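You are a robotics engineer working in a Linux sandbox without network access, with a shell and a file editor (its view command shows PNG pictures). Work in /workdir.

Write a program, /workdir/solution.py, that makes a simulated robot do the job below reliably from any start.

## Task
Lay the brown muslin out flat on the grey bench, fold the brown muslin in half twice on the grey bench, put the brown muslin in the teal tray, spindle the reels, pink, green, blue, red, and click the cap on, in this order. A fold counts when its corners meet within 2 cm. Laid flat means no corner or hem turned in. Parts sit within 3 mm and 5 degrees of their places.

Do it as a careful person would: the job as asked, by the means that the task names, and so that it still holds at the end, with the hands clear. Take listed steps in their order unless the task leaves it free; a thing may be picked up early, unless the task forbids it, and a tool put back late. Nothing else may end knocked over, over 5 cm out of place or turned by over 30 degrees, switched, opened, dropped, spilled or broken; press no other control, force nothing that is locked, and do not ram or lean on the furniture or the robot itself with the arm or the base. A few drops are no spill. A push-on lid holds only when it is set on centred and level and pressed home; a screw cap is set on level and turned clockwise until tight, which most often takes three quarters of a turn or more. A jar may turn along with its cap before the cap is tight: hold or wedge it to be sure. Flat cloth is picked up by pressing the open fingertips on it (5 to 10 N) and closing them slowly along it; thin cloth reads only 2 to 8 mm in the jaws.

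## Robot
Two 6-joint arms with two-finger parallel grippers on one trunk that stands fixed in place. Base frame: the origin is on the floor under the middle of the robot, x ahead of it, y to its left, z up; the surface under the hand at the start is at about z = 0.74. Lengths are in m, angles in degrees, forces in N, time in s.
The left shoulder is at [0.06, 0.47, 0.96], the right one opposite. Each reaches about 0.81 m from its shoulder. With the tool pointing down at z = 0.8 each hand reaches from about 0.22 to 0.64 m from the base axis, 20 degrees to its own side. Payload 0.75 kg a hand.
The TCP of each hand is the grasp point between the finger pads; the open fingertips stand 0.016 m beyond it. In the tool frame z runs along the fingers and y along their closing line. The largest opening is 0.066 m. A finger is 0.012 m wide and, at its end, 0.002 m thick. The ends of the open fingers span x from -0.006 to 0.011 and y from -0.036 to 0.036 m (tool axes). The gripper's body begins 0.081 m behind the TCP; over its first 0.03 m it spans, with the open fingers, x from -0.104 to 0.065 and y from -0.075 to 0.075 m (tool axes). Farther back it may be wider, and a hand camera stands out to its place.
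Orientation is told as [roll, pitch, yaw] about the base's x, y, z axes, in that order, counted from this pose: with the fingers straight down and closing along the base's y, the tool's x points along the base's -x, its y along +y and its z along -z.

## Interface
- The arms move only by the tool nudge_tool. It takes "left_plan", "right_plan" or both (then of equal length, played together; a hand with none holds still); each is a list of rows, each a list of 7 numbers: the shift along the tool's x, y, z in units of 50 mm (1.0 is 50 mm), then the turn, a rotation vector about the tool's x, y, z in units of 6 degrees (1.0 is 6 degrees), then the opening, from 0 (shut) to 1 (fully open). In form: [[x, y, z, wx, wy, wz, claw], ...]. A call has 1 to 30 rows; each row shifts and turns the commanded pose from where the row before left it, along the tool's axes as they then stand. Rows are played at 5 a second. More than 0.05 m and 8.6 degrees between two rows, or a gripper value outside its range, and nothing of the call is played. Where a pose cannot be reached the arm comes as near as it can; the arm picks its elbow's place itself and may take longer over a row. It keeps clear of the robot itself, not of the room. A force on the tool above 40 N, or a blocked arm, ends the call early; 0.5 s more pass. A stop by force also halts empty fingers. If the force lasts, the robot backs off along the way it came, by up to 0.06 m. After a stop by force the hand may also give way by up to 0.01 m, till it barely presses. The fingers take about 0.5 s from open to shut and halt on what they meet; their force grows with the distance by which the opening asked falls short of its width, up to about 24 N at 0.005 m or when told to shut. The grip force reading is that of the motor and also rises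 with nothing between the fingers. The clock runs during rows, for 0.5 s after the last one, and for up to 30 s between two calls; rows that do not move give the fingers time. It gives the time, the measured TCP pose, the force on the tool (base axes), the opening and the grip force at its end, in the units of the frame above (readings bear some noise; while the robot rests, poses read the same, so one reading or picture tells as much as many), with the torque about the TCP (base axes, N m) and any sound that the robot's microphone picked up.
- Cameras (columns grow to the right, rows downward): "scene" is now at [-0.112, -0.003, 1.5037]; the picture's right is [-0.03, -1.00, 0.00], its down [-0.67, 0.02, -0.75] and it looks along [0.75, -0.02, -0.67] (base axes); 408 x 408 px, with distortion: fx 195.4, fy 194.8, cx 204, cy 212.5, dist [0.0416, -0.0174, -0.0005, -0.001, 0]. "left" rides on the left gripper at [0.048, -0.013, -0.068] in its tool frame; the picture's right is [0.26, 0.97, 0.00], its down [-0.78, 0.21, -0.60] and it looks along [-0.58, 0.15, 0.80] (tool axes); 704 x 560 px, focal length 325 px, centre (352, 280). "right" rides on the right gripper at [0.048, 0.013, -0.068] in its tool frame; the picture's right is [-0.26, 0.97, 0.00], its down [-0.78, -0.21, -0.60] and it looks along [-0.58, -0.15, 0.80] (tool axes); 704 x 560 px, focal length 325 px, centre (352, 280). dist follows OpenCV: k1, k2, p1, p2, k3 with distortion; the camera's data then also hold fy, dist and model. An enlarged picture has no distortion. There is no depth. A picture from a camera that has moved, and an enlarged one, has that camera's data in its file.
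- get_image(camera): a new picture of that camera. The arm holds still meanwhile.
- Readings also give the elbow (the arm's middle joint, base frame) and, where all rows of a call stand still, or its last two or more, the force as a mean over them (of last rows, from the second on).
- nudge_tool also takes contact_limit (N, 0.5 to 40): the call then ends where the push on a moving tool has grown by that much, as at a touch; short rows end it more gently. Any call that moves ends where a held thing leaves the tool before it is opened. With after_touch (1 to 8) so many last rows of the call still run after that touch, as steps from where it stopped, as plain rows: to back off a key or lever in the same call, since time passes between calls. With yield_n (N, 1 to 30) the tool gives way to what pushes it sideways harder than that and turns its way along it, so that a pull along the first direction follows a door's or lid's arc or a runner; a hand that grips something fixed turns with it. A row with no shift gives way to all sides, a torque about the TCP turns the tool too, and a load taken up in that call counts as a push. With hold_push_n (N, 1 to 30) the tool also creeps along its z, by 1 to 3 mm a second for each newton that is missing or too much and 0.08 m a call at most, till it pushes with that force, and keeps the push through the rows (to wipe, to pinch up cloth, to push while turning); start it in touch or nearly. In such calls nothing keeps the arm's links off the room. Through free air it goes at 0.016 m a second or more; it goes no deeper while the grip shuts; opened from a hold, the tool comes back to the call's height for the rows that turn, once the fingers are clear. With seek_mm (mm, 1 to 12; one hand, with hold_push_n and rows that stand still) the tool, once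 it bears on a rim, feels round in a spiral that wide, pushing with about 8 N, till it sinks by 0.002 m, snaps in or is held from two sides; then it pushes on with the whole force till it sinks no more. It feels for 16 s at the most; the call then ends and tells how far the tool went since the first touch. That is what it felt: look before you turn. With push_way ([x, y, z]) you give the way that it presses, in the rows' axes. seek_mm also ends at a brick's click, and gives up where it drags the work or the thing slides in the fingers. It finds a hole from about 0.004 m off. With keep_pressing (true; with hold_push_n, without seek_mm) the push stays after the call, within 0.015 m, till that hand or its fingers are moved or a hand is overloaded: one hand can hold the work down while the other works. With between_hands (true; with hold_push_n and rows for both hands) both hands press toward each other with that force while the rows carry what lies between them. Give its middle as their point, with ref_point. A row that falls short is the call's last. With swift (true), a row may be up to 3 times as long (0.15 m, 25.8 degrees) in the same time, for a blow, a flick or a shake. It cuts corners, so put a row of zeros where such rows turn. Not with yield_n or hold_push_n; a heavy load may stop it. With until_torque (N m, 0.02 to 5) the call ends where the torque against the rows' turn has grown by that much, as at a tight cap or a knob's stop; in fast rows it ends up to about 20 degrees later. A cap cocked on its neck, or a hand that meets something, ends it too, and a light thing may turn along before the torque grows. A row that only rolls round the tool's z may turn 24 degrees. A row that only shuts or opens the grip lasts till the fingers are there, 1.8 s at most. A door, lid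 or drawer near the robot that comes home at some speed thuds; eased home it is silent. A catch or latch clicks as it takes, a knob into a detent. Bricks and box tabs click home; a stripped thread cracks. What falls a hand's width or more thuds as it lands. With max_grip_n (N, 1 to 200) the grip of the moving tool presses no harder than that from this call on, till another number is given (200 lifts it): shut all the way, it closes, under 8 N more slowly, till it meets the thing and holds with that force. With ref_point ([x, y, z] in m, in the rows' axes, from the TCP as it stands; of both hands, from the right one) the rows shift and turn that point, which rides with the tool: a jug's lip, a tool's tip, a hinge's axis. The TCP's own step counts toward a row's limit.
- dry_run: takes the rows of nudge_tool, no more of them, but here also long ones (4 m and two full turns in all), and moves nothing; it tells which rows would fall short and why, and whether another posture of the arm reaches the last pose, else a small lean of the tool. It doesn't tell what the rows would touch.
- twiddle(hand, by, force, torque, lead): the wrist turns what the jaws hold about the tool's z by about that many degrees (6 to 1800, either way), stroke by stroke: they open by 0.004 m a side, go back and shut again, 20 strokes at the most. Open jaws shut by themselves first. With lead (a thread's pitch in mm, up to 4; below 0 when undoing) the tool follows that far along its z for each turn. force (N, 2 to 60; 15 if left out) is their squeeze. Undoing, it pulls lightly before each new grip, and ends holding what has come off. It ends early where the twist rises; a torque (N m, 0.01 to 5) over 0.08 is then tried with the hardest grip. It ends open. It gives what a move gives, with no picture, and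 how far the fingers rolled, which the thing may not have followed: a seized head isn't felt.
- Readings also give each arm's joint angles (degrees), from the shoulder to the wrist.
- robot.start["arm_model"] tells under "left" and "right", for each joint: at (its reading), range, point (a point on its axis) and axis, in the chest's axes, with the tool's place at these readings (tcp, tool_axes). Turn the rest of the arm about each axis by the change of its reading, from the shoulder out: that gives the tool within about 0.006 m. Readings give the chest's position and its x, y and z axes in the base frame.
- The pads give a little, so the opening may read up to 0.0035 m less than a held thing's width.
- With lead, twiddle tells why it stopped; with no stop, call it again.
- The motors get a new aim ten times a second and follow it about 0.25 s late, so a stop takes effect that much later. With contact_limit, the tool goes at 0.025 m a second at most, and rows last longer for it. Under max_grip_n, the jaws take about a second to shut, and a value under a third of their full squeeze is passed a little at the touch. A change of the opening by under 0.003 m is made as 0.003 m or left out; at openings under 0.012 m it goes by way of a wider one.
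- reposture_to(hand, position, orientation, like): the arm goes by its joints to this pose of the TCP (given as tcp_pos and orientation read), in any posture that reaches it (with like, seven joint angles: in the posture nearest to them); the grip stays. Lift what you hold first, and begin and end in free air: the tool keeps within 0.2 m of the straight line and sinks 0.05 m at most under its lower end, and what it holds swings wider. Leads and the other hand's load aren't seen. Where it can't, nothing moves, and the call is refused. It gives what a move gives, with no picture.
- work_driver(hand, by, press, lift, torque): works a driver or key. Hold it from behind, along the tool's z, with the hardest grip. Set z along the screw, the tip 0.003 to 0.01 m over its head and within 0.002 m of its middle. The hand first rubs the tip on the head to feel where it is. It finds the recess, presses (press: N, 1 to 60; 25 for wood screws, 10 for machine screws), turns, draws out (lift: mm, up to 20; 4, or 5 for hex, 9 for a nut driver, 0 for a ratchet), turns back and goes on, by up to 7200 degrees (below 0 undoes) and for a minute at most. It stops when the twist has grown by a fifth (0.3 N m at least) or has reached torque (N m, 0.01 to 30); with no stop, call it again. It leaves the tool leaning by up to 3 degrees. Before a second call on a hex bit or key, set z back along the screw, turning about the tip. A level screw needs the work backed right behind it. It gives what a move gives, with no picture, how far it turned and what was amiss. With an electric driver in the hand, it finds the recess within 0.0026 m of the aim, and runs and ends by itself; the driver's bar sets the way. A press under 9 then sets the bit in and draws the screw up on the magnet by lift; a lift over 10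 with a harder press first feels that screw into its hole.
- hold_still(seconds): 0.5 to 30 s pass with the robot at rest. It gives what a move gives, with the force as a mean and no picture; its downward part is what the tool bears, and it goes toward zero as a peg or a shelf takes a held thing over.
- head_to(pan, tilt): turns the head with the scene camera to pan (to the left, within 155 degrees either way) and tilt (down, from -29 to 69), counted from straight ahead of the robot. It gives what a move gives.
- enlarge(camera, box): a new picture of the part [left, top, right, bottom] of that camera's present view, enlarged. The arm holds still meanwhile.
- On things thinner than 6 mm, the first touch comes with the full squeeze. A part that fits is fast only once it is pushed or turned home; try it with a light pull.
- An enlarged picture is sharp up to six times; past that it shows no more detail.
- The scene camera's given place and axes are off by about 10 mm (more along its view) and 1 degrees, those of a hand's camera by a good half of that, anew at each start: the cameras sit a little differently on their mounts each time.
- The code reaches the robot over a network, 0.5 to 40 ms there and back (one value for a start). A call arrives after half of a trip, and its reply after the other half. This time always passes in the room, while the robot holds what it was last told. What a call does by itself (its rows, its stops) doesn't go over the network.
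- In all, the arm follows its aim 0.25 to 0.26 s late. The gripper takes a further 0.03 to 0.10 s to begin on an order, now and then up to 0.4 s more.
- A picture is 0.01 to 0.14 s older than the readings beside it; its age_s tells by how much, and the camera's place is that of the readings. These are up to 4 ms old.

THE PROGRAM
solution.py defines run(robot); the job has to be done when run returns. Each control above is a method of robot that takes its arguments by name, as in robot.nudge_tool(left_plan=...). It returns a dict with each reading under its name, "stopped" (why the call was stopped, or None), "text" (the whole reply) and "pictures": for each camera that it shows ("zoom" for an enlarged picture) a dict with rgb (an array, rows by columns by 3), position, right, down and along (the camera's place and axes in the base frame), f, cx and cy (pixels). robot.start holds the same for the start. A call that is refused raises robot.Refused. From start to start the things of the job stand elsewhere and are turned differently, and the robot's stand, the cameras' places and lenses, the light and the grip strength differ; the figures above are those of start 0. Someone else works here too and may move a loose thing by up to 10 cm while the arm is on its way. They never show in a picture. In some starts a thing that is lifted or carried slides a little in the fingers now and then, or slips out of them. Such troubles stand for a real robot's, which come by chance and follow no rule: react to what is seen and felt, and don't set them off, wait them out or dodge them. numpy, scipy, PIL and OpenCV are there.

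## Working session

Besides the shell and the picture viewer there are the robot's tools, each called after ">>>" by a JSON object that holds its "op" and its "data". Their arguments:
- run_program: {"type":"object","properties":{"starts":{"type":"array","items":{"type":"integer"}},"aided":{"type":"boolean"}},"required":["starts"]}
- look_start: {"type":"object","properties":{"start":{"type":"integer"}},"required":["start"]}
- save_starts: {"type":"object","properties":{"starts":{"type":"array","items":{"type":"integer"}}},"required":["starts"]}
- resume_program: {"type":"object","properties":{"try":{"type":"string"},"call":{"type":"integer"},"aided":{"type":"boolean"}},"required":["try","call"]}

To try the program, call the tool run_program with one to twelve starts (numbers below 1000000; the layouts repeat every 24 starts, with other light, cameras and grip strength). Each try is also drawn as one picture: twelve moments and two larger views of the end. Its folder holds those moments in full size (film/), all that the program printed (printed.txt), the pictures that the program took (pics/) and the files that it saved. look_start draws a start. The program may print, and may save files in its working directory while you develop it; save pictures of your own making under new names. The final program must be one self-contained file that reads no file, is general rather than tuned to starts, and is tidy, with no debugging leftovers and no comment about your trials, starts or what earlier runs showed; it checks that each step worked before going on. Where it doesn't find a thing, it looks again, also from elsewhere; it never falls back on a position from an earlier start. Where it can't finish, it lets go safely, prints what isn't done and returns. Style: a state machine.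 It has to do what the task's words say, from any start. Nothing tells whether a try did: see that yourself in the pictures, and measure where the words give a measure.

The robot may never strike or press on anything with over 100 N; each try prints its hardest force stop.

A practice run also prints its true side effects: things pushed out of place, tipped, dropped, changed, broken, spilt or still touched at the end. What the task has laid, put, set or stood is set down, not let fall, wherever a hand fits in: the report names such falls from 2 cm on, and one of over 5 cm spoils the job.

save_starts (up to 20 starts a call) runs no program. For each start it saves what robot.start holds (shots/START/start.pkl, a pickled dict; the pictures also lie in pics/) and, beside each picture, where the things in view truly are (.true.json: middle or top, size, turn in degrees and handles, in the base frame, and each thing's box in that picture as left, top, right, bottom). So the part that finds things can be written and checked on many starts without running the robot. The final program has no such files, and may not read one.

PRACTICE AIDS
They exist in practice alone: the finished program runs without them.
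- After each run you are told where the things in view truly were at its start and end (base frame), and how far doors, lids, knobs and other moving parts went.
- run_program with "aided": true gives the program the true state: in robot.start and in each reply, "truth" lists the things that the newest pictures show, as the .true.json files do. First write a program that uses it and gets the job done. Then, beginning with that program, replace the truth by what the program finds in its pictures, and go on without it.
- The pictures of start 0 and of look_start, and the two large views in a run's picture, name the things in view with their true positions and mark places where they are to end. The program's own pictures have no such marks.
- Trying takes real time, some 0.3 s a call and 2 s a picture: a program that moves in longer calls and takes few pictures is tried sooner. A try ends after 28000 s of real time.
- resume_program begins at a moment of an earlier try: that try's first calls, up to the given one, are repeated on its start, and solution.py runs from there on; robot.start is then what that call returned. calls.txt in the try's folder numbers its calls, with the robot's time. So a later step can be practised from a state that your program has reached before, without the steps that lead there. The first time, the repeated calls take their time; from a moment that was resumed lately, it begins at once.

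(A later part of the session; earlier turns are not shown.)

View /workdir/view/a.png

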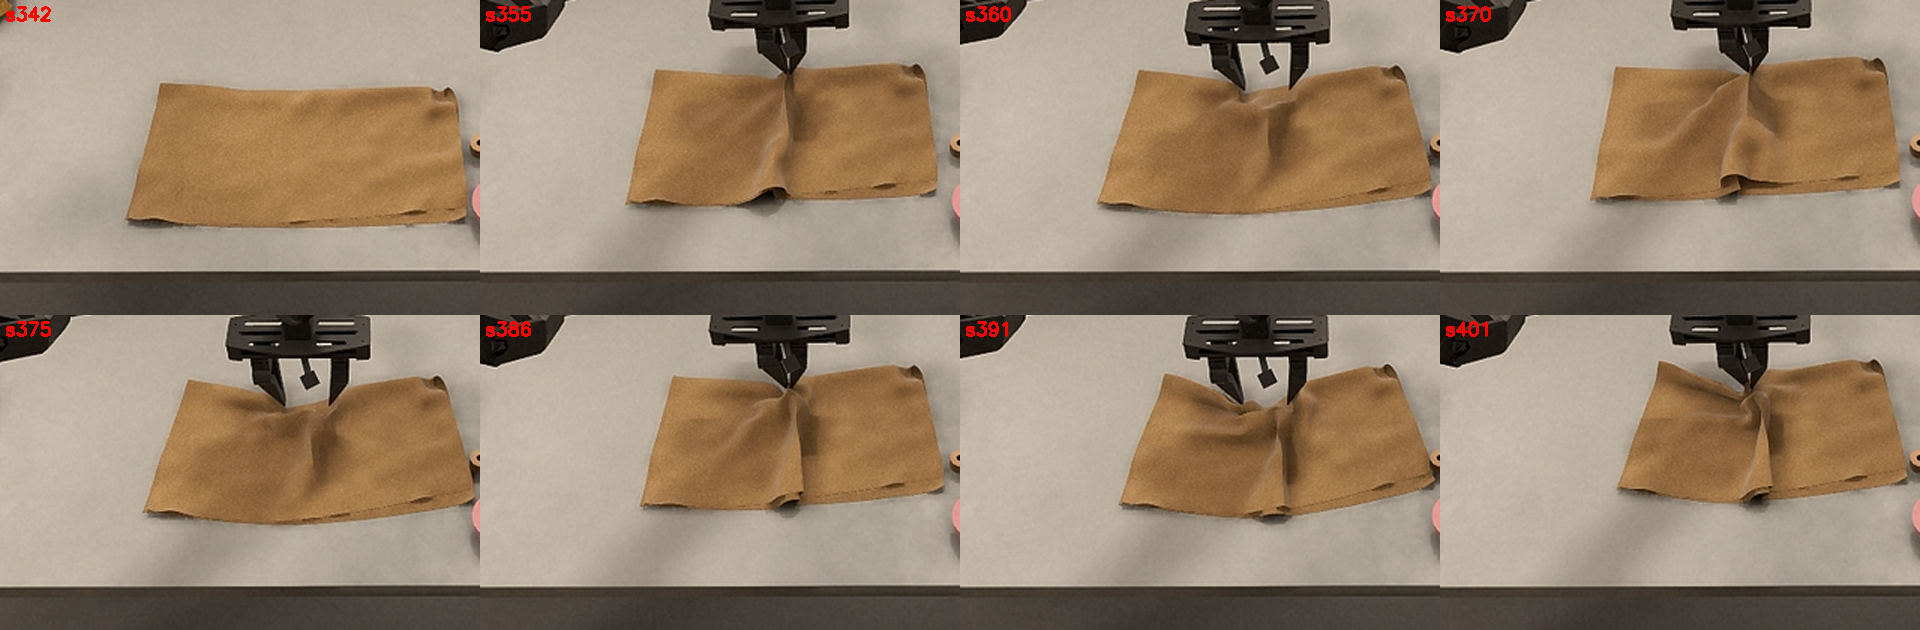

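```bash
cd /workdir; wc -l src/*.py; cat src/y_job.py
```

```text
   328 src/a_geometry.py
   143 src/b_rig.py
   348 src/c_vision.py
   250 src/d_calibration.py
    73 src/e_handling.py
   136 src/f_parts.py
   619 src/g_muslin.py
   435 src/h_spindle.py
   205 src/y_job.py
     6 src/z_run.py
  2543 total


# ---------------------------------------------------------------- the job

class Job:
    """The state machine. Each state does or checks one step, and names the state that follows."""

    # State: how often it may be entered, the state that follows trouble in it, and the first step that is not done in it.
    STATES = {"survey": (3, "survey", 0), "move_tray_aside": (50, "move_tray_aside", 0), "spread": (30, "spread", 0),
              "fold_once": (8, "spread", 1), "fold_twice": (20, "smooth_strip", 1), "smooth_strip": (16, "spread", 1),
              "fetch_tray": (16, "fetch_tray", 2),
              "stow": (8, "check_tray", 2), "check_tray": (12, "check_tray", 2), "move_tray_back": (6, "move_tray_back", 3),
              "find_spindle": (4, "find_spindle", 4), "thread_reel": (24, "check_reel", 4), "check_reel": (30, "check_reel", 4),
              "put_cap_on": (14, "check_cap", 5), "check_cap": (18, "check_cap", 5)}
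    STEPS = ("laying the muslin flat", "folding it twice", "putting it in the tray", "putting the tray back",
             "spindling the reels", "clicking the cap on")

    def __init__(self, robot):
        self.rig = Rig(robot)
        self.state, self.visits = "survey", dict.fromkeys(self.STATES, 0)
        self.muslin = self.spindle = self.tray = self.tray_home = None
        self.trouble, self.taken_off, self.ridge_pinches = None, False, []

    def step(self):
        state = self.state
        most, fallback, _ = self.STATES[state]
        self.visits[state] += 1
        if self.visits[state] > most:
            self.give_up()
            return
        try:
            self.state = getattr(self, state)()
        except Trouble as trouble:
            log('TROUBLE', state, trouble)  #D
            self.state, self.trouble = fallback, trouble
            self.let_go()

    def let_go(self):
        """Set down what the hands hold and take them away, as far as that can be done."""
        phase = self.STATES[self.state][2]
        actions = [] if self.muslin is None else [self.muslin.put_down] if phase < 4 else [self.spindle.put_away]
        for action in actions + [lambda: withdraw(self.rig)]:
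            with contextlib.suppress(Trouble):
                action()

    def give_up(self):
        self.let_go()
        print(f"Gave up in '{self.state}' ({self.trouble}). Not done:", "; ".join(self.STEPS[self.STATES[self.state][2]:]))
        self.state = "done"

    # -- getting ready

    def survey(self):
        rig = self.rig
        rig.call("head_to", pan=0, tilt=48)
        rig.move(PARKED, opening={h: FULL_OPENING for h in HANDS})
        rig.scene = View(rig.call("get_image", camera="scene")["pictures"]["scene"])
        survey = Survey(rig)
        survey.take_pictures()
        agreement = survey.solve()
        if min(agreement.values()) < 0.55:
            for errors in (rig.scene_error, *(arm.errors for arm in rig.arms.values())):
                errors[:] = 0.0
            raise Trouble("the cameras do not agree")
        log(agreement, survey.board, survey.tray, survey.bench)  #D
        rig.scene = rig.scene.moved(rig.scene.place + rig.scene_error[:3], turn(rig.scene_error[3:]) @ rig.scene.axes)
        rig.board = self.board = survey.board  #D
        front, right = survey.bench[0], survey.board[1] + 0.17
        self.spindle = Spindle(rig, survey.board, front, guess_spindle(survey.shots[1]["view"], survey.board),
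                               {name: hole - UP * REEL_HEIGHT / 2 for name, hole in survey.holes.items()})
        self.muslin = Muslin(rig, front, right, self.spindle.posts())
        return "move_tray_aside"

    def tray_is_at(self, place):
        zone = at_height([[0.2, -0.1], [0.2, 0.75], [0.75, 0.2]], BENCH_Z)
        self.tray = find_tray(self.rig.scene_view(zone))
        log('  tray', f3(self.tray), 'true', f3(gauge(self, TRUTH['teal tray']['centre'])) if TRUTH else '')  #D
        return norm((self.tray - place)[:2]) < 0.012 and abs(self.tray[2] - place[2]) < 6

    def move_tray_aside(self):
        """The tray stands where the muslin is to lie, so it is slid out of the way for a while."""
        aside = np.array([self.muslin.front + 0.135, self.muslin.right + 0.67, 0.0])
        if self.tray_is_at(aside):
            return "spread"
        tray, rest, sheet = self.tray, aside[1] - self.tray[1], self.muslin.see()
        if np.abs((sheet.edge - tray[:2]) @ turn(UP * np.radians(tray[2]))[:2, :2]).max(1).min() < TRAY_SIZE / 2 + 0.006 \
                and not self.taken_off:
            self.muslin.take_off(sheet, tray)
            self.taken_off = True
            return "move_tray_aside"
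        self.taken_off = False
        slide_tray(self.rig, tray, [np.array([aside[0], tray[1] + share * rest, turned * tray[2]])
                                    for share, turned in ((0.12, 0.5), (0.33, 0.0), (1.0, 0.0))])
        self.tray_home = tray if self.tray_home is None else self.tray_home
        return "move_tray_aside"

    # -- the muslin

    def spread(self):
        sheet = self.muslin.see()
        if self.muslin.lies_ready(sheet):
            self.muslin.moves.clear()
            return "fold_once"
        self.trouble = "the muslin does not lie flat"
        self.muslin.open_further(sheet)
        return "move_tray_aside"

    def fold_once(self):
        sheet = self.muslin.see()
        if not self.muslin.lies_ready(sheet):
            raise Trouble("the muslin no longer lies flat")
        self.muslin.fold_once(sheet)
        self.ridge_pinches = list(RIDGE_PINCHES)
        return "fold_twice"

    def fold_twice(self):
        sheet = self.muslin.see()
        if not self.muslin.is_folded(sheet, 1):
            self.trouble = "the corners of the first fold do not meet"
            return "spread"
        self.muslin.fold_twice(sheet, self.ridge_pinches.pop(0))
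        return "fetch_tray"

    def smooth_strip(self):
        sheet = self.muslin.see()
        if not (self.ridge_pinches and self.muslin.is_strip(sheet)):
            return "spread"
        self.muslin.smooth_strip(sheet)
        return "fold_twice"

    def fetch_tray(self):
        """Both hands reach the tray only close beside the folded muslin."""
        sheet = self.muslin.see()
        if not self.muslin.is_folded(sheet, 2):
            self.trouble = "the corners of the second fold do not meet"
            return "move_tray_aside"
        beside = np.array([TRAY_WITHIN_REACH, sheet.edge[:, 1].max() + TRAY_SIZE / 2 + 0.01, 0.0])
        if self.tray_is_at(beside):
            return "stow"
        slide_tray(self.rig, self.tray, [beside])
        return "fetch_tray"

    def stow(self):
        self.muslin.lay_in_tray(self.muslin.see(), self.tray)
        return "check_tray"

    def check_tray(self):
        self.tray_is_at(self.tray)
        try:
            sheet = self.muslin.see_in_tray(self.tray)
        except Trouble:
            return "fetch_tray"
        if self.muslin.is_folded(sheet, 2, slack=0.016):
            return "move_tray_back"
        self.trouble = "the muslin does not lie folded in the tray"
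        return "move_tray_aside"

    def move_tray_back(self):
        if self.tray_is_at(self.tray_home):
            log('home', f3(tcorners(self.rig)) if TRUTH else '')  #D
            return "find_spindle"
        slide_tray(self.rig, self.tray, [self.tray_home])
        return "move_tray_back"

    # -- the reels and the cap

    def next_reel(self):
        return list(REEL_RADIUS)[len(self.spindle.threaded)]

    def find_spindle(self):
        self.spindle.see_tip()
        return "thread_reel"

    def thread_reel(self):
        if not self.spindle.pick_up(self.next_reel()):
            self.spindle.set_down()
            return "thread_reel"
        self.spindle.thread()
        return "check_reel"

    def check_reel(self):
        name = self.next_reel()
        if self.spindle.top_reel(self.spindle.see_tip(), len(self.spindle.threaded) + 1) is not None:
            self.spindle.threaded.append(name)
            self.spindle.places.pop(name, None)
        return "put_cap_on" if len(self.spindle.threaded) == len(REEL_RADIUS) else "thread_reel"

    def put_cap_on(self):
        self.spindle.see_tip(CAP_TURN)
        if not self.spindle.pick_up("cap"):
            self.spindle.set_down()
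            return "put_cap_on"
        self.spindle.click_on()
        return "check_cap"

    def check_cap(self):
        gap = self.spindle.cap_gap()
        if gap is None:
            return "put_cap_on"
        if gap > 0.003:
            self.trouble = "the cap is not home"
            self.spindle.press_cap(gap)
            return "check_cap"
        park(self.rig)
        return "done"
```

```bash
cd /workdir; sed -n 1,420p src/g_muslin.py
```

```text
# ---------------------------------------------------------------- the muslin

# The open fingers of a grip stand on both sides of a tip ("across"), on the cloth ("on"), or just inside a straight "edge".
Grip = namedtuple("Grip", "kind target spot axes opening")

PINCH_OPENING, PINCH_PRESS = 0.042, 6.0
BITE = 0.017            # a corner sticks out that far beyond a grip across it
EDGE_INSET = 0.012      # a grip at an edge lies that far inside it
FLAP = 0.06             # a pinch leaves a kink, so it keeps that far from the corners
CLOSE_SPAN = 0.152      # between the fingertips, when they hold the second crease
CLOSE_LEAN = 24.0       # the right hand then leans that far, to leave room for the left
PAIR_REACH = 0.232      # the farthest to the left that both hands reach so
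STRIP_WITHIN_REACH = 0.267      # the least x at which the right hand so reaches the hems
FOUR_LAYERS = 0.0024, 0.0065    # what they read in the jaws; more is a fold that stands crosswise and holds them apart
RIDGE_PINCHES = 0.042, 0.032, 0.038     # the openings to try for the pinch that raises the ridge of the second fold
# How far the strip has been drawn, and the opening and height of the fingers that keep its pleat upright.
PLEAT_GUIDE = ((0.025, 0.024, 0.013), (0.05, 0.02, 0.013), (0.06, 0.02, 0.013), (0.07, 0.02, 0.013))
# Distance still to go and height of a hand that lays a hanging cloth out behind it, in cloth lengths.
LAY_ROUTE = ((1.15, 1.06), (1.15, 0.92), (0.8, 0.85), (0.57, 0.64), (0.36, 0.43), (0.18, 0.22), (0.06, 0.1), (0.0, 0.055))
# Share of the way and height of a hand that trails a hanging cloth out.
TRAIL_ROUTE = ((0.0, 0.46), (0.15, 0.42), (0.4, 0.33), (0.65, 0.24), (0.85, 0.17), (1.0, 0.11))
# Distance from the bench's front edge, height and tilt of hands that lay the cloth out toward that edge, its flap beyond it.
FLAT_ROUTE = ((0.32, 0.31, 0), (0.32, 0.27, 0), (0.21, 0.25, 0), (0.14, 0.19, -5), (0.07, 0.125, -15), (0.01, 0.08, -25),
              (-0.025, 0.055, -30), (-0.025, 0.018, -30))
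# Distance from the bench's front edge and height of hands that hang the cloth before that edge and draw it up over it.
OPEN_DRAPE = ((0.07, 0.33), (0.02, 0.35), (-0.05, 0.35)), ((-0.05, 0.2), (0.05, 0.18), (0.14, 0.135), (0.24, 0.07), (0.3, 0.03), (0.325, 0.014))
FOLDED_DRAPE = ((0.07, 0.21), (-0.04, 0.21), (-0.04, 0.1)), ((0.03, 0.085), (0.1, 0.05), (0.155, 0.025), (0.175, 0.01))
# The same for the twice folded cloth, at the bench's edge and at the tray's wall, with the tilt of the right hand.
SQUARE_DRAPE = ((-0.035, 0.2, 0), (-0.035, 0.1, 0)), ((0.03, 0.088, 0), (0.1, 0.05, -12), (0.15, 0.025, -25), (0.172, 0.011, -25))
TRAY_DRAPE = ((-0.035, 0.23, 0), (-0.035, 0.13, 0)), ((0.03, 0.118, 0), (0.1, 0.08, 0), (0.165, 0.043, 0), (0.2, 0.016, 0))


def bench_pose(spot, axes, rise=0.0):
    """The pose with the fingertips that far above the spot."""
    return tip_pose(at_height(spot, BENCH_Z + 0.002 + rise + FINGERTIP_HALF_WIDTH * abs(axes[2, 0])), axes)


def tilted(axes, degrees):
    """The axes turned so that the fingers point that much farther ahead of the robot."""
    return turn([0.0, -np.radians(degrees), 0.0]) @ axes


def hover_pose(grip):
    """The pose from which the hand's camera sees the spot of the grip."""
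    return bench_pose(grip.spot - 0.04 * grip.axes[:2, 2], grip.axes, 0.05)


class Muslin:
    """Spreading, folding and carrying the muslin on the free part of the bench."""

    def __init__(self, rig, front, right, posts):
        self.rig, self.front, self.right, self.posts = rig, front, right, posts
        self.place = np.array([front + 0.032, max(right + 0.02, -0.04)])    # of the near right corner, laid flat
        self.square_middle = min(right + 0.088, 0.03)                       # y of the hands that lay the second fold down
        self.near = np.array([front + 0.2, right + 0.15])
        self.chance = np.random.default_rng(0)
        self.moves = []         # what has been tried since the cloth was last opened up or lay flat

    # -- looking

    def see(self):
        """The cloth on the free part of the bench, or else anywhere on it."""
        chart, sheet = Chart((self.front - 0.002, -0.45), (0.95, 0.85), 0.0015), None
        for size in ((0.46, 0.6), (0.46, 1.3)):
            view = self.rig.scene_view(at_height(rectangle((self.front + 0.21, self.right + 0.2), size, 0.0), BENCH_Z))
            with contextlib.suppress(Trouble):
                sheet = Sheet(view, chart, self.near, 0.004)
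            if sheet and view.sees(at_height(sheet.edge, BENCH_Z), 5).all():
                break
        if sheet is None:
            raise Trouble("the muslin is not in sight")
        self.near = sheet.middle
        snap(self.rig, sheet)  #D
        return sheet

    def see_close(self, hand, spot, radius=0.075):
        low = np.maximum(spot - radius, [self.front, -np.inf])
        view = self.rig.look(hand)
        save(f'h{self.rig.ncall:03d}', view)  #D
        return Sheet(view, Chart(low, spot + radius, radius / 110), spot, 0.0006)

    @staticmethod
    def is_flat(sheet):
        tips = sheet.corners(0.15)
        sides = [norm(a.corner - b.corner) for a, b in zip(tips, tips[1:] + tips[:1])]
        return (all(abs(tip.angle - 90) < 9 and tip.crooked < 0.007 and tip.blunt < 0.008 for tip in tips)
                and min(sides) > CLOTH_SIDE - 0.017 and sheet.share > 0.94)

    def is_flat_but_near(self, sheet):
        """Whether the cloth lies flat as far as it lies on the bench, but too near to its edge."""
        _, right, left, _ = sheet.corners(0.12)
        hem, reach = left.corner - right.corner, (left.corner[0] + right.corner[0]) / 2 - self.front
        return (all(abs(tip.angle - 90) < 9 and tip.crooked < 0.007 and tip.blunt < 0.008 for tip in (left, right))
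                and norm(hem) > CLOTH_SIDE - 0.017 and abs(heading(hem) - 90) < 12 and sheet.share > 0.96 * min(reach / CLOTH_SIDE, 1.0)
                and 0.22 < min(left.corner[0], right.corner[0]) - self.front < CLOTH_SIDE + 0.012)

    def see_in_tray(self, tray):
        corners = rectangle(tray[:2], np.full(2, TRAY_SIZE - 0.008), tray[2])
        view = self.rig.scene_view(at_height(corners, BENCH_Z), 0.02)
        sheet = Sheet(view, Chart(corners.min(0), corners.max(0), 0.001), tray, 0.004, TRAY_FLOOR)
        snap(self.rig, sheet)  #D
        return sheet

    @staticmethod
    def is_folded(sheet, times, slack=0.0):
        """Whether the outline is that of the cloth folded so many times, edge on edge, with its crease across the bench."""
        tips = sheet.corners()
        over = np.array([norm(a.corner - b.corner) for a, b in zip(tips, tips[1:] + tips[:1])]) - np.tile(
            [CLOTH_SIDE / 2, CLOTH_SIDE / times], 2)
        log('   folded', times, f3(over * 1000, 0), f3(sheet.share * 2 ** times, 2))  #D
        return (all(abs(tip.angle - 90) < 28 and tip.blunt < 0.014 for tip in tips) and -0.018 - slack < over.min()
                and over.max() < 0.013 + slack and sheet.share * 2 ** times < 1.12)

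    def lies_ready(self, sheet):
        """Whether the cloth lies flat, and where both hands can fold it."""
        return self.is_flat(sheet) and sheet.edge[:, 0].min() > self.front + 0.003 and all(self.side_grips(sheet).values())

    # -- taking hold

    def fits(self, hand, spot, axes, opening):
        fingers, pose = spot + np.outer((1, -1), opening / 2 * axes[:2, 1]), bench_pose(spot, axes)
        return (fingers[:, 0].min() > self.front + 0.002 and fingers[:, 1].min() > self.right - 0.065
                and platform_gap(pose) > 0.004 and all(clearance(hand, pose, width, self.posts) > 0.006 for width in (opening, opening / 2, 0)))

    def plan_grip(self, hand, sheet, target, yaw=None):
        """The cost of the best way for that hand to pinch the cloth at the target, and that grip; or None."""
        arm, options = self.rig.arms[hand], []
        wanted = arm.heading_to(target) if yaw is None else yaw
        for turned in range(-60, 61, 15):
            spot = sheet.pinch_spot(target, wanted + turned, PINCH_OPENING)
            axes = None if spot is None else arm.level_grip(at_height(spot, BENCH_Z), wanted + turned)
            if axes is not None and self.fits(hand, spot, axes, PINCH_OPENING):
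                options.append((abs(turned) / (100 if yaw is None else 30) + 100 * norm(spot - target) + (lean_of(axes) / 25) ** 2,
                                Grip("on", target, spot, axes, PINCH_OPENING)))
        return min(options, key=lambda option: option[0], default=None)

    @staticmethod
    def straddles(sheet, tip, yaw):
        """Spots and openings for a grip across the tip, the best first."""
        ways = ((sheet.straddle_spot(tip, yaw, opening, share * BITE), opening)
                for share in (1.0, 0.85, 0.7) for opening in (0.064, 0.054))
        return ((spot, opening) for spot, opening in ways if spot is not None)

    def plan_tip(self, hand, sheet, tip):
        """Like plan_grip, for a grip across the tip or else as near to it as can be."""
        arm, options = self.rig.arms[hand], [self.plan_grip(hand, sheet, tip.point)]
        for turned in range(-110, 111, 10):
            yaw = arm.heading_to(tip.point) + turned
            askew = abs(wrap(yaw - heading(tip.inward), 180))
            for rank, (spot, opening) in enumerate(self.straddles(sheet, tip, yaw) if askew < 35 else ()):
                axes = arm.level_grip(at_height(spot, BENCH_Z), yaw)
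                if axes is not None and self.fits(hand, spot, axes, opening):
                    options.append((askew / 40 + abs(turned) / 150 + rank / 5 + (lean_of(axes) / 25) ** 2,
                                    Grip("across", tip.point, spot, axes, opening)))
                    break
        return min(filter(None, options), key=lambda option: option[0], default=None)

    def edge_grip(self, hand, point, inward, yaw, inset=EDGE_INSET, opening=PINCH_OPENING):
        """The grip just inside that point of an edge, or None."""
        spot = point + inset * inward
        axes = self.rig.arms[hand].level_grip(at_height(spot, BENCH_Z), yaw)
        if axes is None or not self.fits(hand, spot, axes, opening):
            return None
        return Grip("edge", point, spot, axes, opening)

    def side_grips(self, sheet, along=None):
        """The grips on the left and the right hem, that far from the near corners or else in the middle."""
        near_right, far_right, far_left, near_left = sheet.corners()
        if along is None:
            points = {"left": (near_left.corner + far_left.corner) / 2, "right": (near_right.corner + far_right.corner) / 2}
        else:
            points = {"left": sheet.beside(near_left.index, -along), "right": sheet.beside(near_right.index, along)}
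        return {h: self.edge_grip(h, points[h], inward, heading(inward))
                for h in HANDS for inward in [unit(points[OTHER[h]] - points[h])]}

    def hover(self, grips):
        travel(self.rig, {h: hover_pose(g) for h, g in grips.items()}, 0.86, opening={h: FULL_OPENING for h in grips}, step=0.045)

    def aim(self, hand, grip):
        """The grip as the hand's own camera sees it from just above."""
        sheet = self.see_close(hand, grip.spot)
        if grip.kind == "edge":
            shift = sheet.edge_shift(grip.target, unit(grip.spot - grip.target), 0.0, 0.024)
            return grip._replace(target=grip.target + shift, spot=grip.spot + shift)
        tips = [tip for tip in sheet.tips(0.024) if grip.kind == "across" and norm(tip.point - grip.target) < 0.03]
        for tip in sorted(tips, key=lambda tip: norm(tip.point - grip.target)):
            for spot, opening in self.straddles(sheet, tip, yaw_of(grip.axes)):
                if self.fits(hand, spot, grip.axes, opening):
                    return grip._replace(target=tip.point, spot=spot, opening=opening)
        spot = sheet.pinch_spot(grip.spot, yaw_of(grip.axes), PINCH_OPENING)
        if spot is None or norm(spot - grip.spot) > 0.035 or not self.fits(hand, spot, grip.axes, PINCH_OPENING):
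            raise Trouble("the muslin is not where it was seen")
        return grip._replace(kind="on", spot=spot, opening=PINCH_OPENING)

    def holds(self, hand):
        return self.rig.jaws[hand] == 0 and self.rig.opening(hand) > 0.0005

    def pinch(self, hand, grip, press):
        """From just above, press the open fingertips down and shut them slowly; tells whether they caught the cloth."""
        rig = self.rig
        down = bench_pose(grip.spot, grip.axes, grip.opening / 2 * abs(grip.axes[2, 1]))
        rig.move({hand: (down[0] + 0.015 * UP, grip.axes)}, within=0.002, opening={hand: grip.opening})
        if norm(rig.pose(hand)[0] - down[0]) > 0.025:
            raise Trouble("a hand did not get down to the muslin")
        rig.follow({hand: [down, rig.arms[hand].pressing_pose(*down, -0.7 * press * UP)]}, step=0.008, pressing=True)
        rig.set_jaws({hand: grip.opening}, rows=2, **pushing_down(rig, hand, press))
        log('  pressed', grip.kind, f3(grip.spot), 'yaw', round(yaw_of(grip.axes)), st(rig, hand))  #D
        for _ in range(4):
            if not rig.set_jaws({hand: 0.0}, rows=max(1 + int(rig.jaws[hand] / 0.007), 6), **pushing_down(rig, hand, press)):
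                break
            rig.jaws[hand], rig.aim[hand] = rig.opening(hand), read_pose(rig.reading, hand)
        rig.follow({hand: [bench_pose(grip.spot, grip.axes, rise) for rise in (0.0, 0.015)]}, step=0.012)
        log('  shut', st(rig, hand)); save(f'g{rig.ncall:03d}', rig.look(hand))  #D
        if not self.holds(hand):
            rig.move({hand: hover_pose(grip)}, opening={hand: FULL_OPENING})
        return self.holds(hand)

    def take(self, hand, grip):
        """Aim from above and take the cloth; gives the grip as it was made."""
        for _ in range(3):
            grip = self.aim(hand, grip)
            if self.pinch(hand, grip, PINCH_PRESS - (grip.kind == "across")):
                return grip
        raise Trouble("the fingers did not catch the muslin")

    # -- carrying

    def carry(self, routes, step=0.03, within=None):
        """Take the cloth through waypoints (tip, axes), the hands leaning as far as their arms need."""
        rig = self.rig
        poses = {h: [reachable_pose(rig, h, tip, axes) for tip, axes in route] for h, route in routes.items()}
        stopped = rig.follow(poses, step=step) or rig.correct({h: route[-1] for h, route in poses.items()}, within)
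        if stopped or not all(self.holds(hand) for hand in routes):
            raise Trouble("the muslin slipped out of the fingers")

    def glide(self, goals, step=0.035):
        """Carry the cloth straight to each hand's (tip, axes)."""
        rig, routes = self.rig, {}
        shares = np.linspace(0, 1, 2 + int(max(norm(tip - rig.tip(h)) for h, (tip, _) in goals.items()) / 0.07))[1:]
        for hand, (tip, axes) in goals.items():
            here, now, last = rig.tip(hand), rig.pose(hand)[1], reachable_pose(rig, hand, tip, axes)[1]
            routes[hand] = [(here + t * (tip - here), now @ turn(t * rotvec_of(now.T @ last))) for t in shares]
        self.carry(routes, step)

    def stretch(self, most):
        """Move the hands apart until the cloth holds them back; tells how far apart they keep it taut."""
        rig, gain = self.rig, 0.016
        while True:
            apart = rig.tip("left") - rig.tip("right")
            if norm(apart) > most - 0.008:
                return min(norm(apart), most)
            self.carry({h: [(rig.tip(h) + SIDE[h] * 0.008 * unit(apart), rig.pose(h)[1])] for h in HANDS})
            gain, last = norm(rig.tip("left") - rig.tip("right")) - norm(apart), gain
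            log('   stretch', f3(norm(apart) + gain), f3(gain), f3(rig.force('right')[1] - rig.force('left')[1], 1))  #D
            if gain + last < 0.02:
                return norm(apart) - 0.004

    def let_go(self, hands, opening=0.04, rows=2):
        """Open the hands where they are and lift them off."""
        rig = self.rig
        rig.set_jaws({h: opening for h in hands}, rows)
        rig.follow({h: [reachable_pose(rig, h, rig.tip(h) + 0.05 * UP, rig.pose(h)[1])] for h in hands}, step=0.02)

    def release(self, hands, opening=0.04, rows=2):
        self.let_go(hands, opening, rows)
        park(self.rig, hands)

    def put_down(self):
        """Lower whatever the hands still hold of the cloth onto the free part of the bench, and let go."""
        rig = self.rig
        holding = [h for h in HANDS if self.holds(h)]
        with contextlib.suppress(Trouble):
            park(rig, [OTHER[h] for h in holding if OTHER[h] not in holding])
        if any(rig.tip(h)[2] > BENCH_Z + 0.03 for h in holding):
            inward = np.mean([np.clip(rig.tip(h)[:2], self.place + 0.08, self.place + (0.16, 0.2)) - rig.tip(h)[:2]
                              for h in holding], 0) * (len(holding) == 1 or np.array([1, 0]))
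            axes = {h: rig.pose(h)[1] if len(holding) == 2 else pointing(yaw_of(rig.pose(h)[1])) for h in holding}
            rig.follow({h: [reachable_pose(rig, h, at_height(rig.tip(h)[:2] + inward, z), axes[h])
                            for z in (rig.tip(h)[2], BENCH_Z + 0.03)] for h in holding})
        if holding:
            self.release(holding)

    # -- spreading

    def open_further(self, sheet):
        """One step toward flat: lay the cloth flat if its near hem lies open, lay it out by any hem that shows, or open it up.

        A move that has not helped is not repeated for ever."""
        near_right, far_right, far_left, near_left = sheet.corners()
        hem, moves = near_left.corner - near_right.corner, self.moves
        hem_lies_open = (norm(hem) > CLOTH_SIDE - 0.02 and abs(heading(hem) - 90) < 30
                         and max(corner_doubt(near_left), corner_doubt(near_right)) < 2.5)
        middle = (far_left.corner[1] + far_right.corner[1]) / 2
        if self.is_flat_but_near(sheet) and middle < self.place[1] + CLOTH_SIDE / 2 + 0.015 and moves[-2:] != ["slide"] * 2:
            moves.append("slide")
            self.slide(sheet, middle)
        elif (hem_lies_open and sheet.share > (0.6 if moves else 0.45) and moves[-3:] != ["flat"] * 3 and moves.count("flat") < 5
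              and all(self.side_grips(sheet, FLAP).values())):
            moves.append("flat")
            self.lay_flat(self.side_grips(sheet, FLAP))
        elif sheet.share > 0.55 and moves.count("hem") < 3 and (grips := self.plan_hem(sheet)):
            moves.append("hem")
            self.take_both(grips)
            self.lay_by_hem(sheet)
        elif choice := self.choose_tip(sheet, sheet.tips(), ["left"]):
            moves[:] = ["open"]
            self.open_up(sheet, self.take_one(*choice))
        else:
            self.fetch(sheet)

    def choose_tip(self, sheet, tips, hands):
        """A hand and its grip at whichever of the tips looks most like a corner, or None."""
        choices = [(plan[0] / 3 + corner_doubt(tip) / 2 - 25 * norm(tip.point - sheet.middle) + self.chance.random(), hand, plan[1])
                   for tip in tips for hand in hands for plan in [self.plan_tip(hand, sheet, tip)] if plan]
        return min(choices, key=lambda choice: choice[0])[1:] if choices else None

    def take_one(self, hand, grip):
        if grip is None:
            raise Trouble("the muslin is out of reach")
        self.hover({hand: grip})
        return self.take(hand, grip)

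    def trail(self, hand, sheet, grip, first, last):
        """Hang the cloth up by the hand that holds it, and trail it out between two places, the gripped tip ahead."""
        ahead = self.rig.arms[hand].heading_to((first + last) / 2)
        yaw = yaw_of(grip.axes) + heading(first - last) - heading(grip.spot - grip.target)
        axes = pointing(ahead + np.clip(wrap(yaw - ahead), -100, 100))
        route = [(at_height(first + t * (last - first), BENCH_Z + up), axes) for t, up in TRAIL_ROUTE]
        self.glide({hand: (at_height((self.rig.tip(hand)[:2] + sheet.middle) / 2, BENCH_Z + 0.22), pointing(ahead))})
        self.glide({hand: route[0]})
        self.carry({hand: route[1:]}, step=0.025)

    def lay_down(self, hand):
        self.glide({hand: (at_height(self.rig.tip(hand), BENCH_Z + 0.03), pointing(yaw_of(self.rig.pose(hand)[1])))})
        self.release([hand])

    def fetch(self, sheet):
        """Lift the cloth with whichever hand reaches it, and lay it on the free part of the bench."""
        choice = self.choose_tip(sheet, sheet.tips(), HANDS)
        if choice is None:
            plans = [(*plan, hand) for hand in HANDS for point in sheet.edge[::25] for plan in [self.plan_grip(hand, sheet, point)] if plan]
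            choice = min(plans, key=lambda plan: plan[0] + self.chance.random())[:0:-1] if plans else ("left", None)
        grip = self.take_one(*choice)
        self.trail(choice[0], sheet, grip, *np.array([[self.front + 0.08, self.right + 0.09], [self.front + 0.26, self.right + 0.1]]))
        self.lay_down(choice[0])

    def take_crosswise(self, sheet, grip):
        """Trail the cloth out from the left hand. It then ends in a corner, and the right hand takes the far hem beside that."""
        first, last = np.array([self.front + 0.1, self.right + 0.05]), np.array([self.front + 0.21, self.right + 0.47])
        for _ in range(3):
            self.trail("left", sheet, grip, first, last)
            sheet = self.see()
            end = sheet.tip_toward(heading(first - last))
            hem = sheet.beside(end.index, 0.1) - sheet.beside(end.index, 0.04)
            plan = (self.plan_grip("right", sheet, sheet.beside(end.index, 0.075), heading(hem) - 90)
                    or self.plan_grip("right", sheet, sheet.beside(end.index, -FLAP)))
            log('  trail', f3(norm(end.point - last)), plan and f3(plan[0]))  #D
            if plan and norm(end.point - last) > 0.3:
                self.take_one("right", plan[1])
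                return
            self.lay_down("left")
            sheet = self.see()
            grip = self.take_one(*self.choose_tip(sheet, [sheet.tip_toward(heading(first - last))], ["left"]) or ("left", None))
        raise Trouble("the muslin does not trail out")

    def open_up(self, sheet, grip):
        """Lay the cloth out as a triangle; the left hand then changes over to the hem that juts out of it.

        The right hand keeps its corner hanging free, since it would stay creased if it were folded under."""
        rig = self.rig
        self.take_crosswise(sheet, grip)
        apart = np.clip(norm(rig.tip("left") - rig.tip("right")) - 0.02, 0.22, 0.38)
        axes = {h: pointing(-SIDE[h] * 35) for h in HANDS}
        self.glide({h: (np.array([self.front + 0.08, self.right + 0.22 + SIDE[h] * apart / 2, BENCH_Z + 0.3]), axes[h])
                    for h in HANDS})
        apart = self.stretch(0.43)
        lowest = {"left": 0.0, "right": FLAP + 0.02}
        routes = {h: [(np.array([self.front + 0.31 - 0.25 * back, self.right + 0.04 + apart * (h == "left"),
                                 BENCH_Z + max(0.25 * up, lowest[h])]), axes[h]) for back, up in LAY_ROUTE] for h in HANDS}
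        self.glide({h: route[0] for h, route in routes.items()})
        self.carry({h: route[1:] for h, route in routes.items()}, step=0.022)
        self.release(["left"])
        checkpoint(JOB[0], 'triangle')  #D
        sheet = self.see()
        tip = sheet.tip_toward(162).index
        inward = perp(unit(sheet.beside(tip, -0.02) - sheet.beside(tip, -0.1)))
        self.take_one("left", self.edge_grip("left", sheet.beside(tip, -FLAP), inward, heading(inward)))
        self.lay_by_hem(sheet)

    def plan_hem(self, sheet):
        """Both hands' grips beside the part of the outline that looks most like a hem, or None."""
        choices = []
        for a, b in itertools.permutations(sheet.tips(), 2):
            length, inward = norm(b.point - a.point), perp(unit(b.point - a.point))
            bow = np.abs((sheet.arc(a.index, b.index) - a.point) @ inward).max()
            rest = sheet.arc(b.index, a.index)
            rest = rest[(rest - a.point) @ inward > FLAP - 0.005]
            if not (0.24 < length < 0.365 and bow < 0.04 and len(rest)):
                continue
            right, left = sorted((rest[0], rest[-1]), key=lambda point: point[1])
            plans = {hand: self.plan_grip(hand, sheet, point, heading(left - right) - 90)
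                     for hand, point in (("left", left), ("right", right))}
            log('  hem', f3(a.point), f3(b.point), [p and f3(p[0], 1) for p in plans.values()])  #D
            if all(plans.values()) and hands_apart({h: hover_pose(grip) for h, (_, grip) in plans.items()}) > 0.03:
                doubt = abs(length - 0.338) / 0.03 + bow / 0.012 + corner_doubt(a) + corner_doubt(b) - 2 * inward[0]
                choices.append((doubt + sum(cost for cost, _ in plans.values()) / 4 + self.chance.random(),
                                {h: grip for h, (_, grip) in plans.items()}))
        return min(choices, key=lambda choice: choice[0])[1] if choices else None

    def take_both(self, grips):
        if not all(grips.values()):
            raise Trouble("the muslin is out of reach")
        self.hover(grips)
        return {hand: self.take(hand, grip) for hand, grip in grips.items()}

    def lay_by_hem(self, sheet):
        """Hang the cloth from both hands and draw it over the bench's edge, so that its lower hem lies open."""
        rig = self.rig
```

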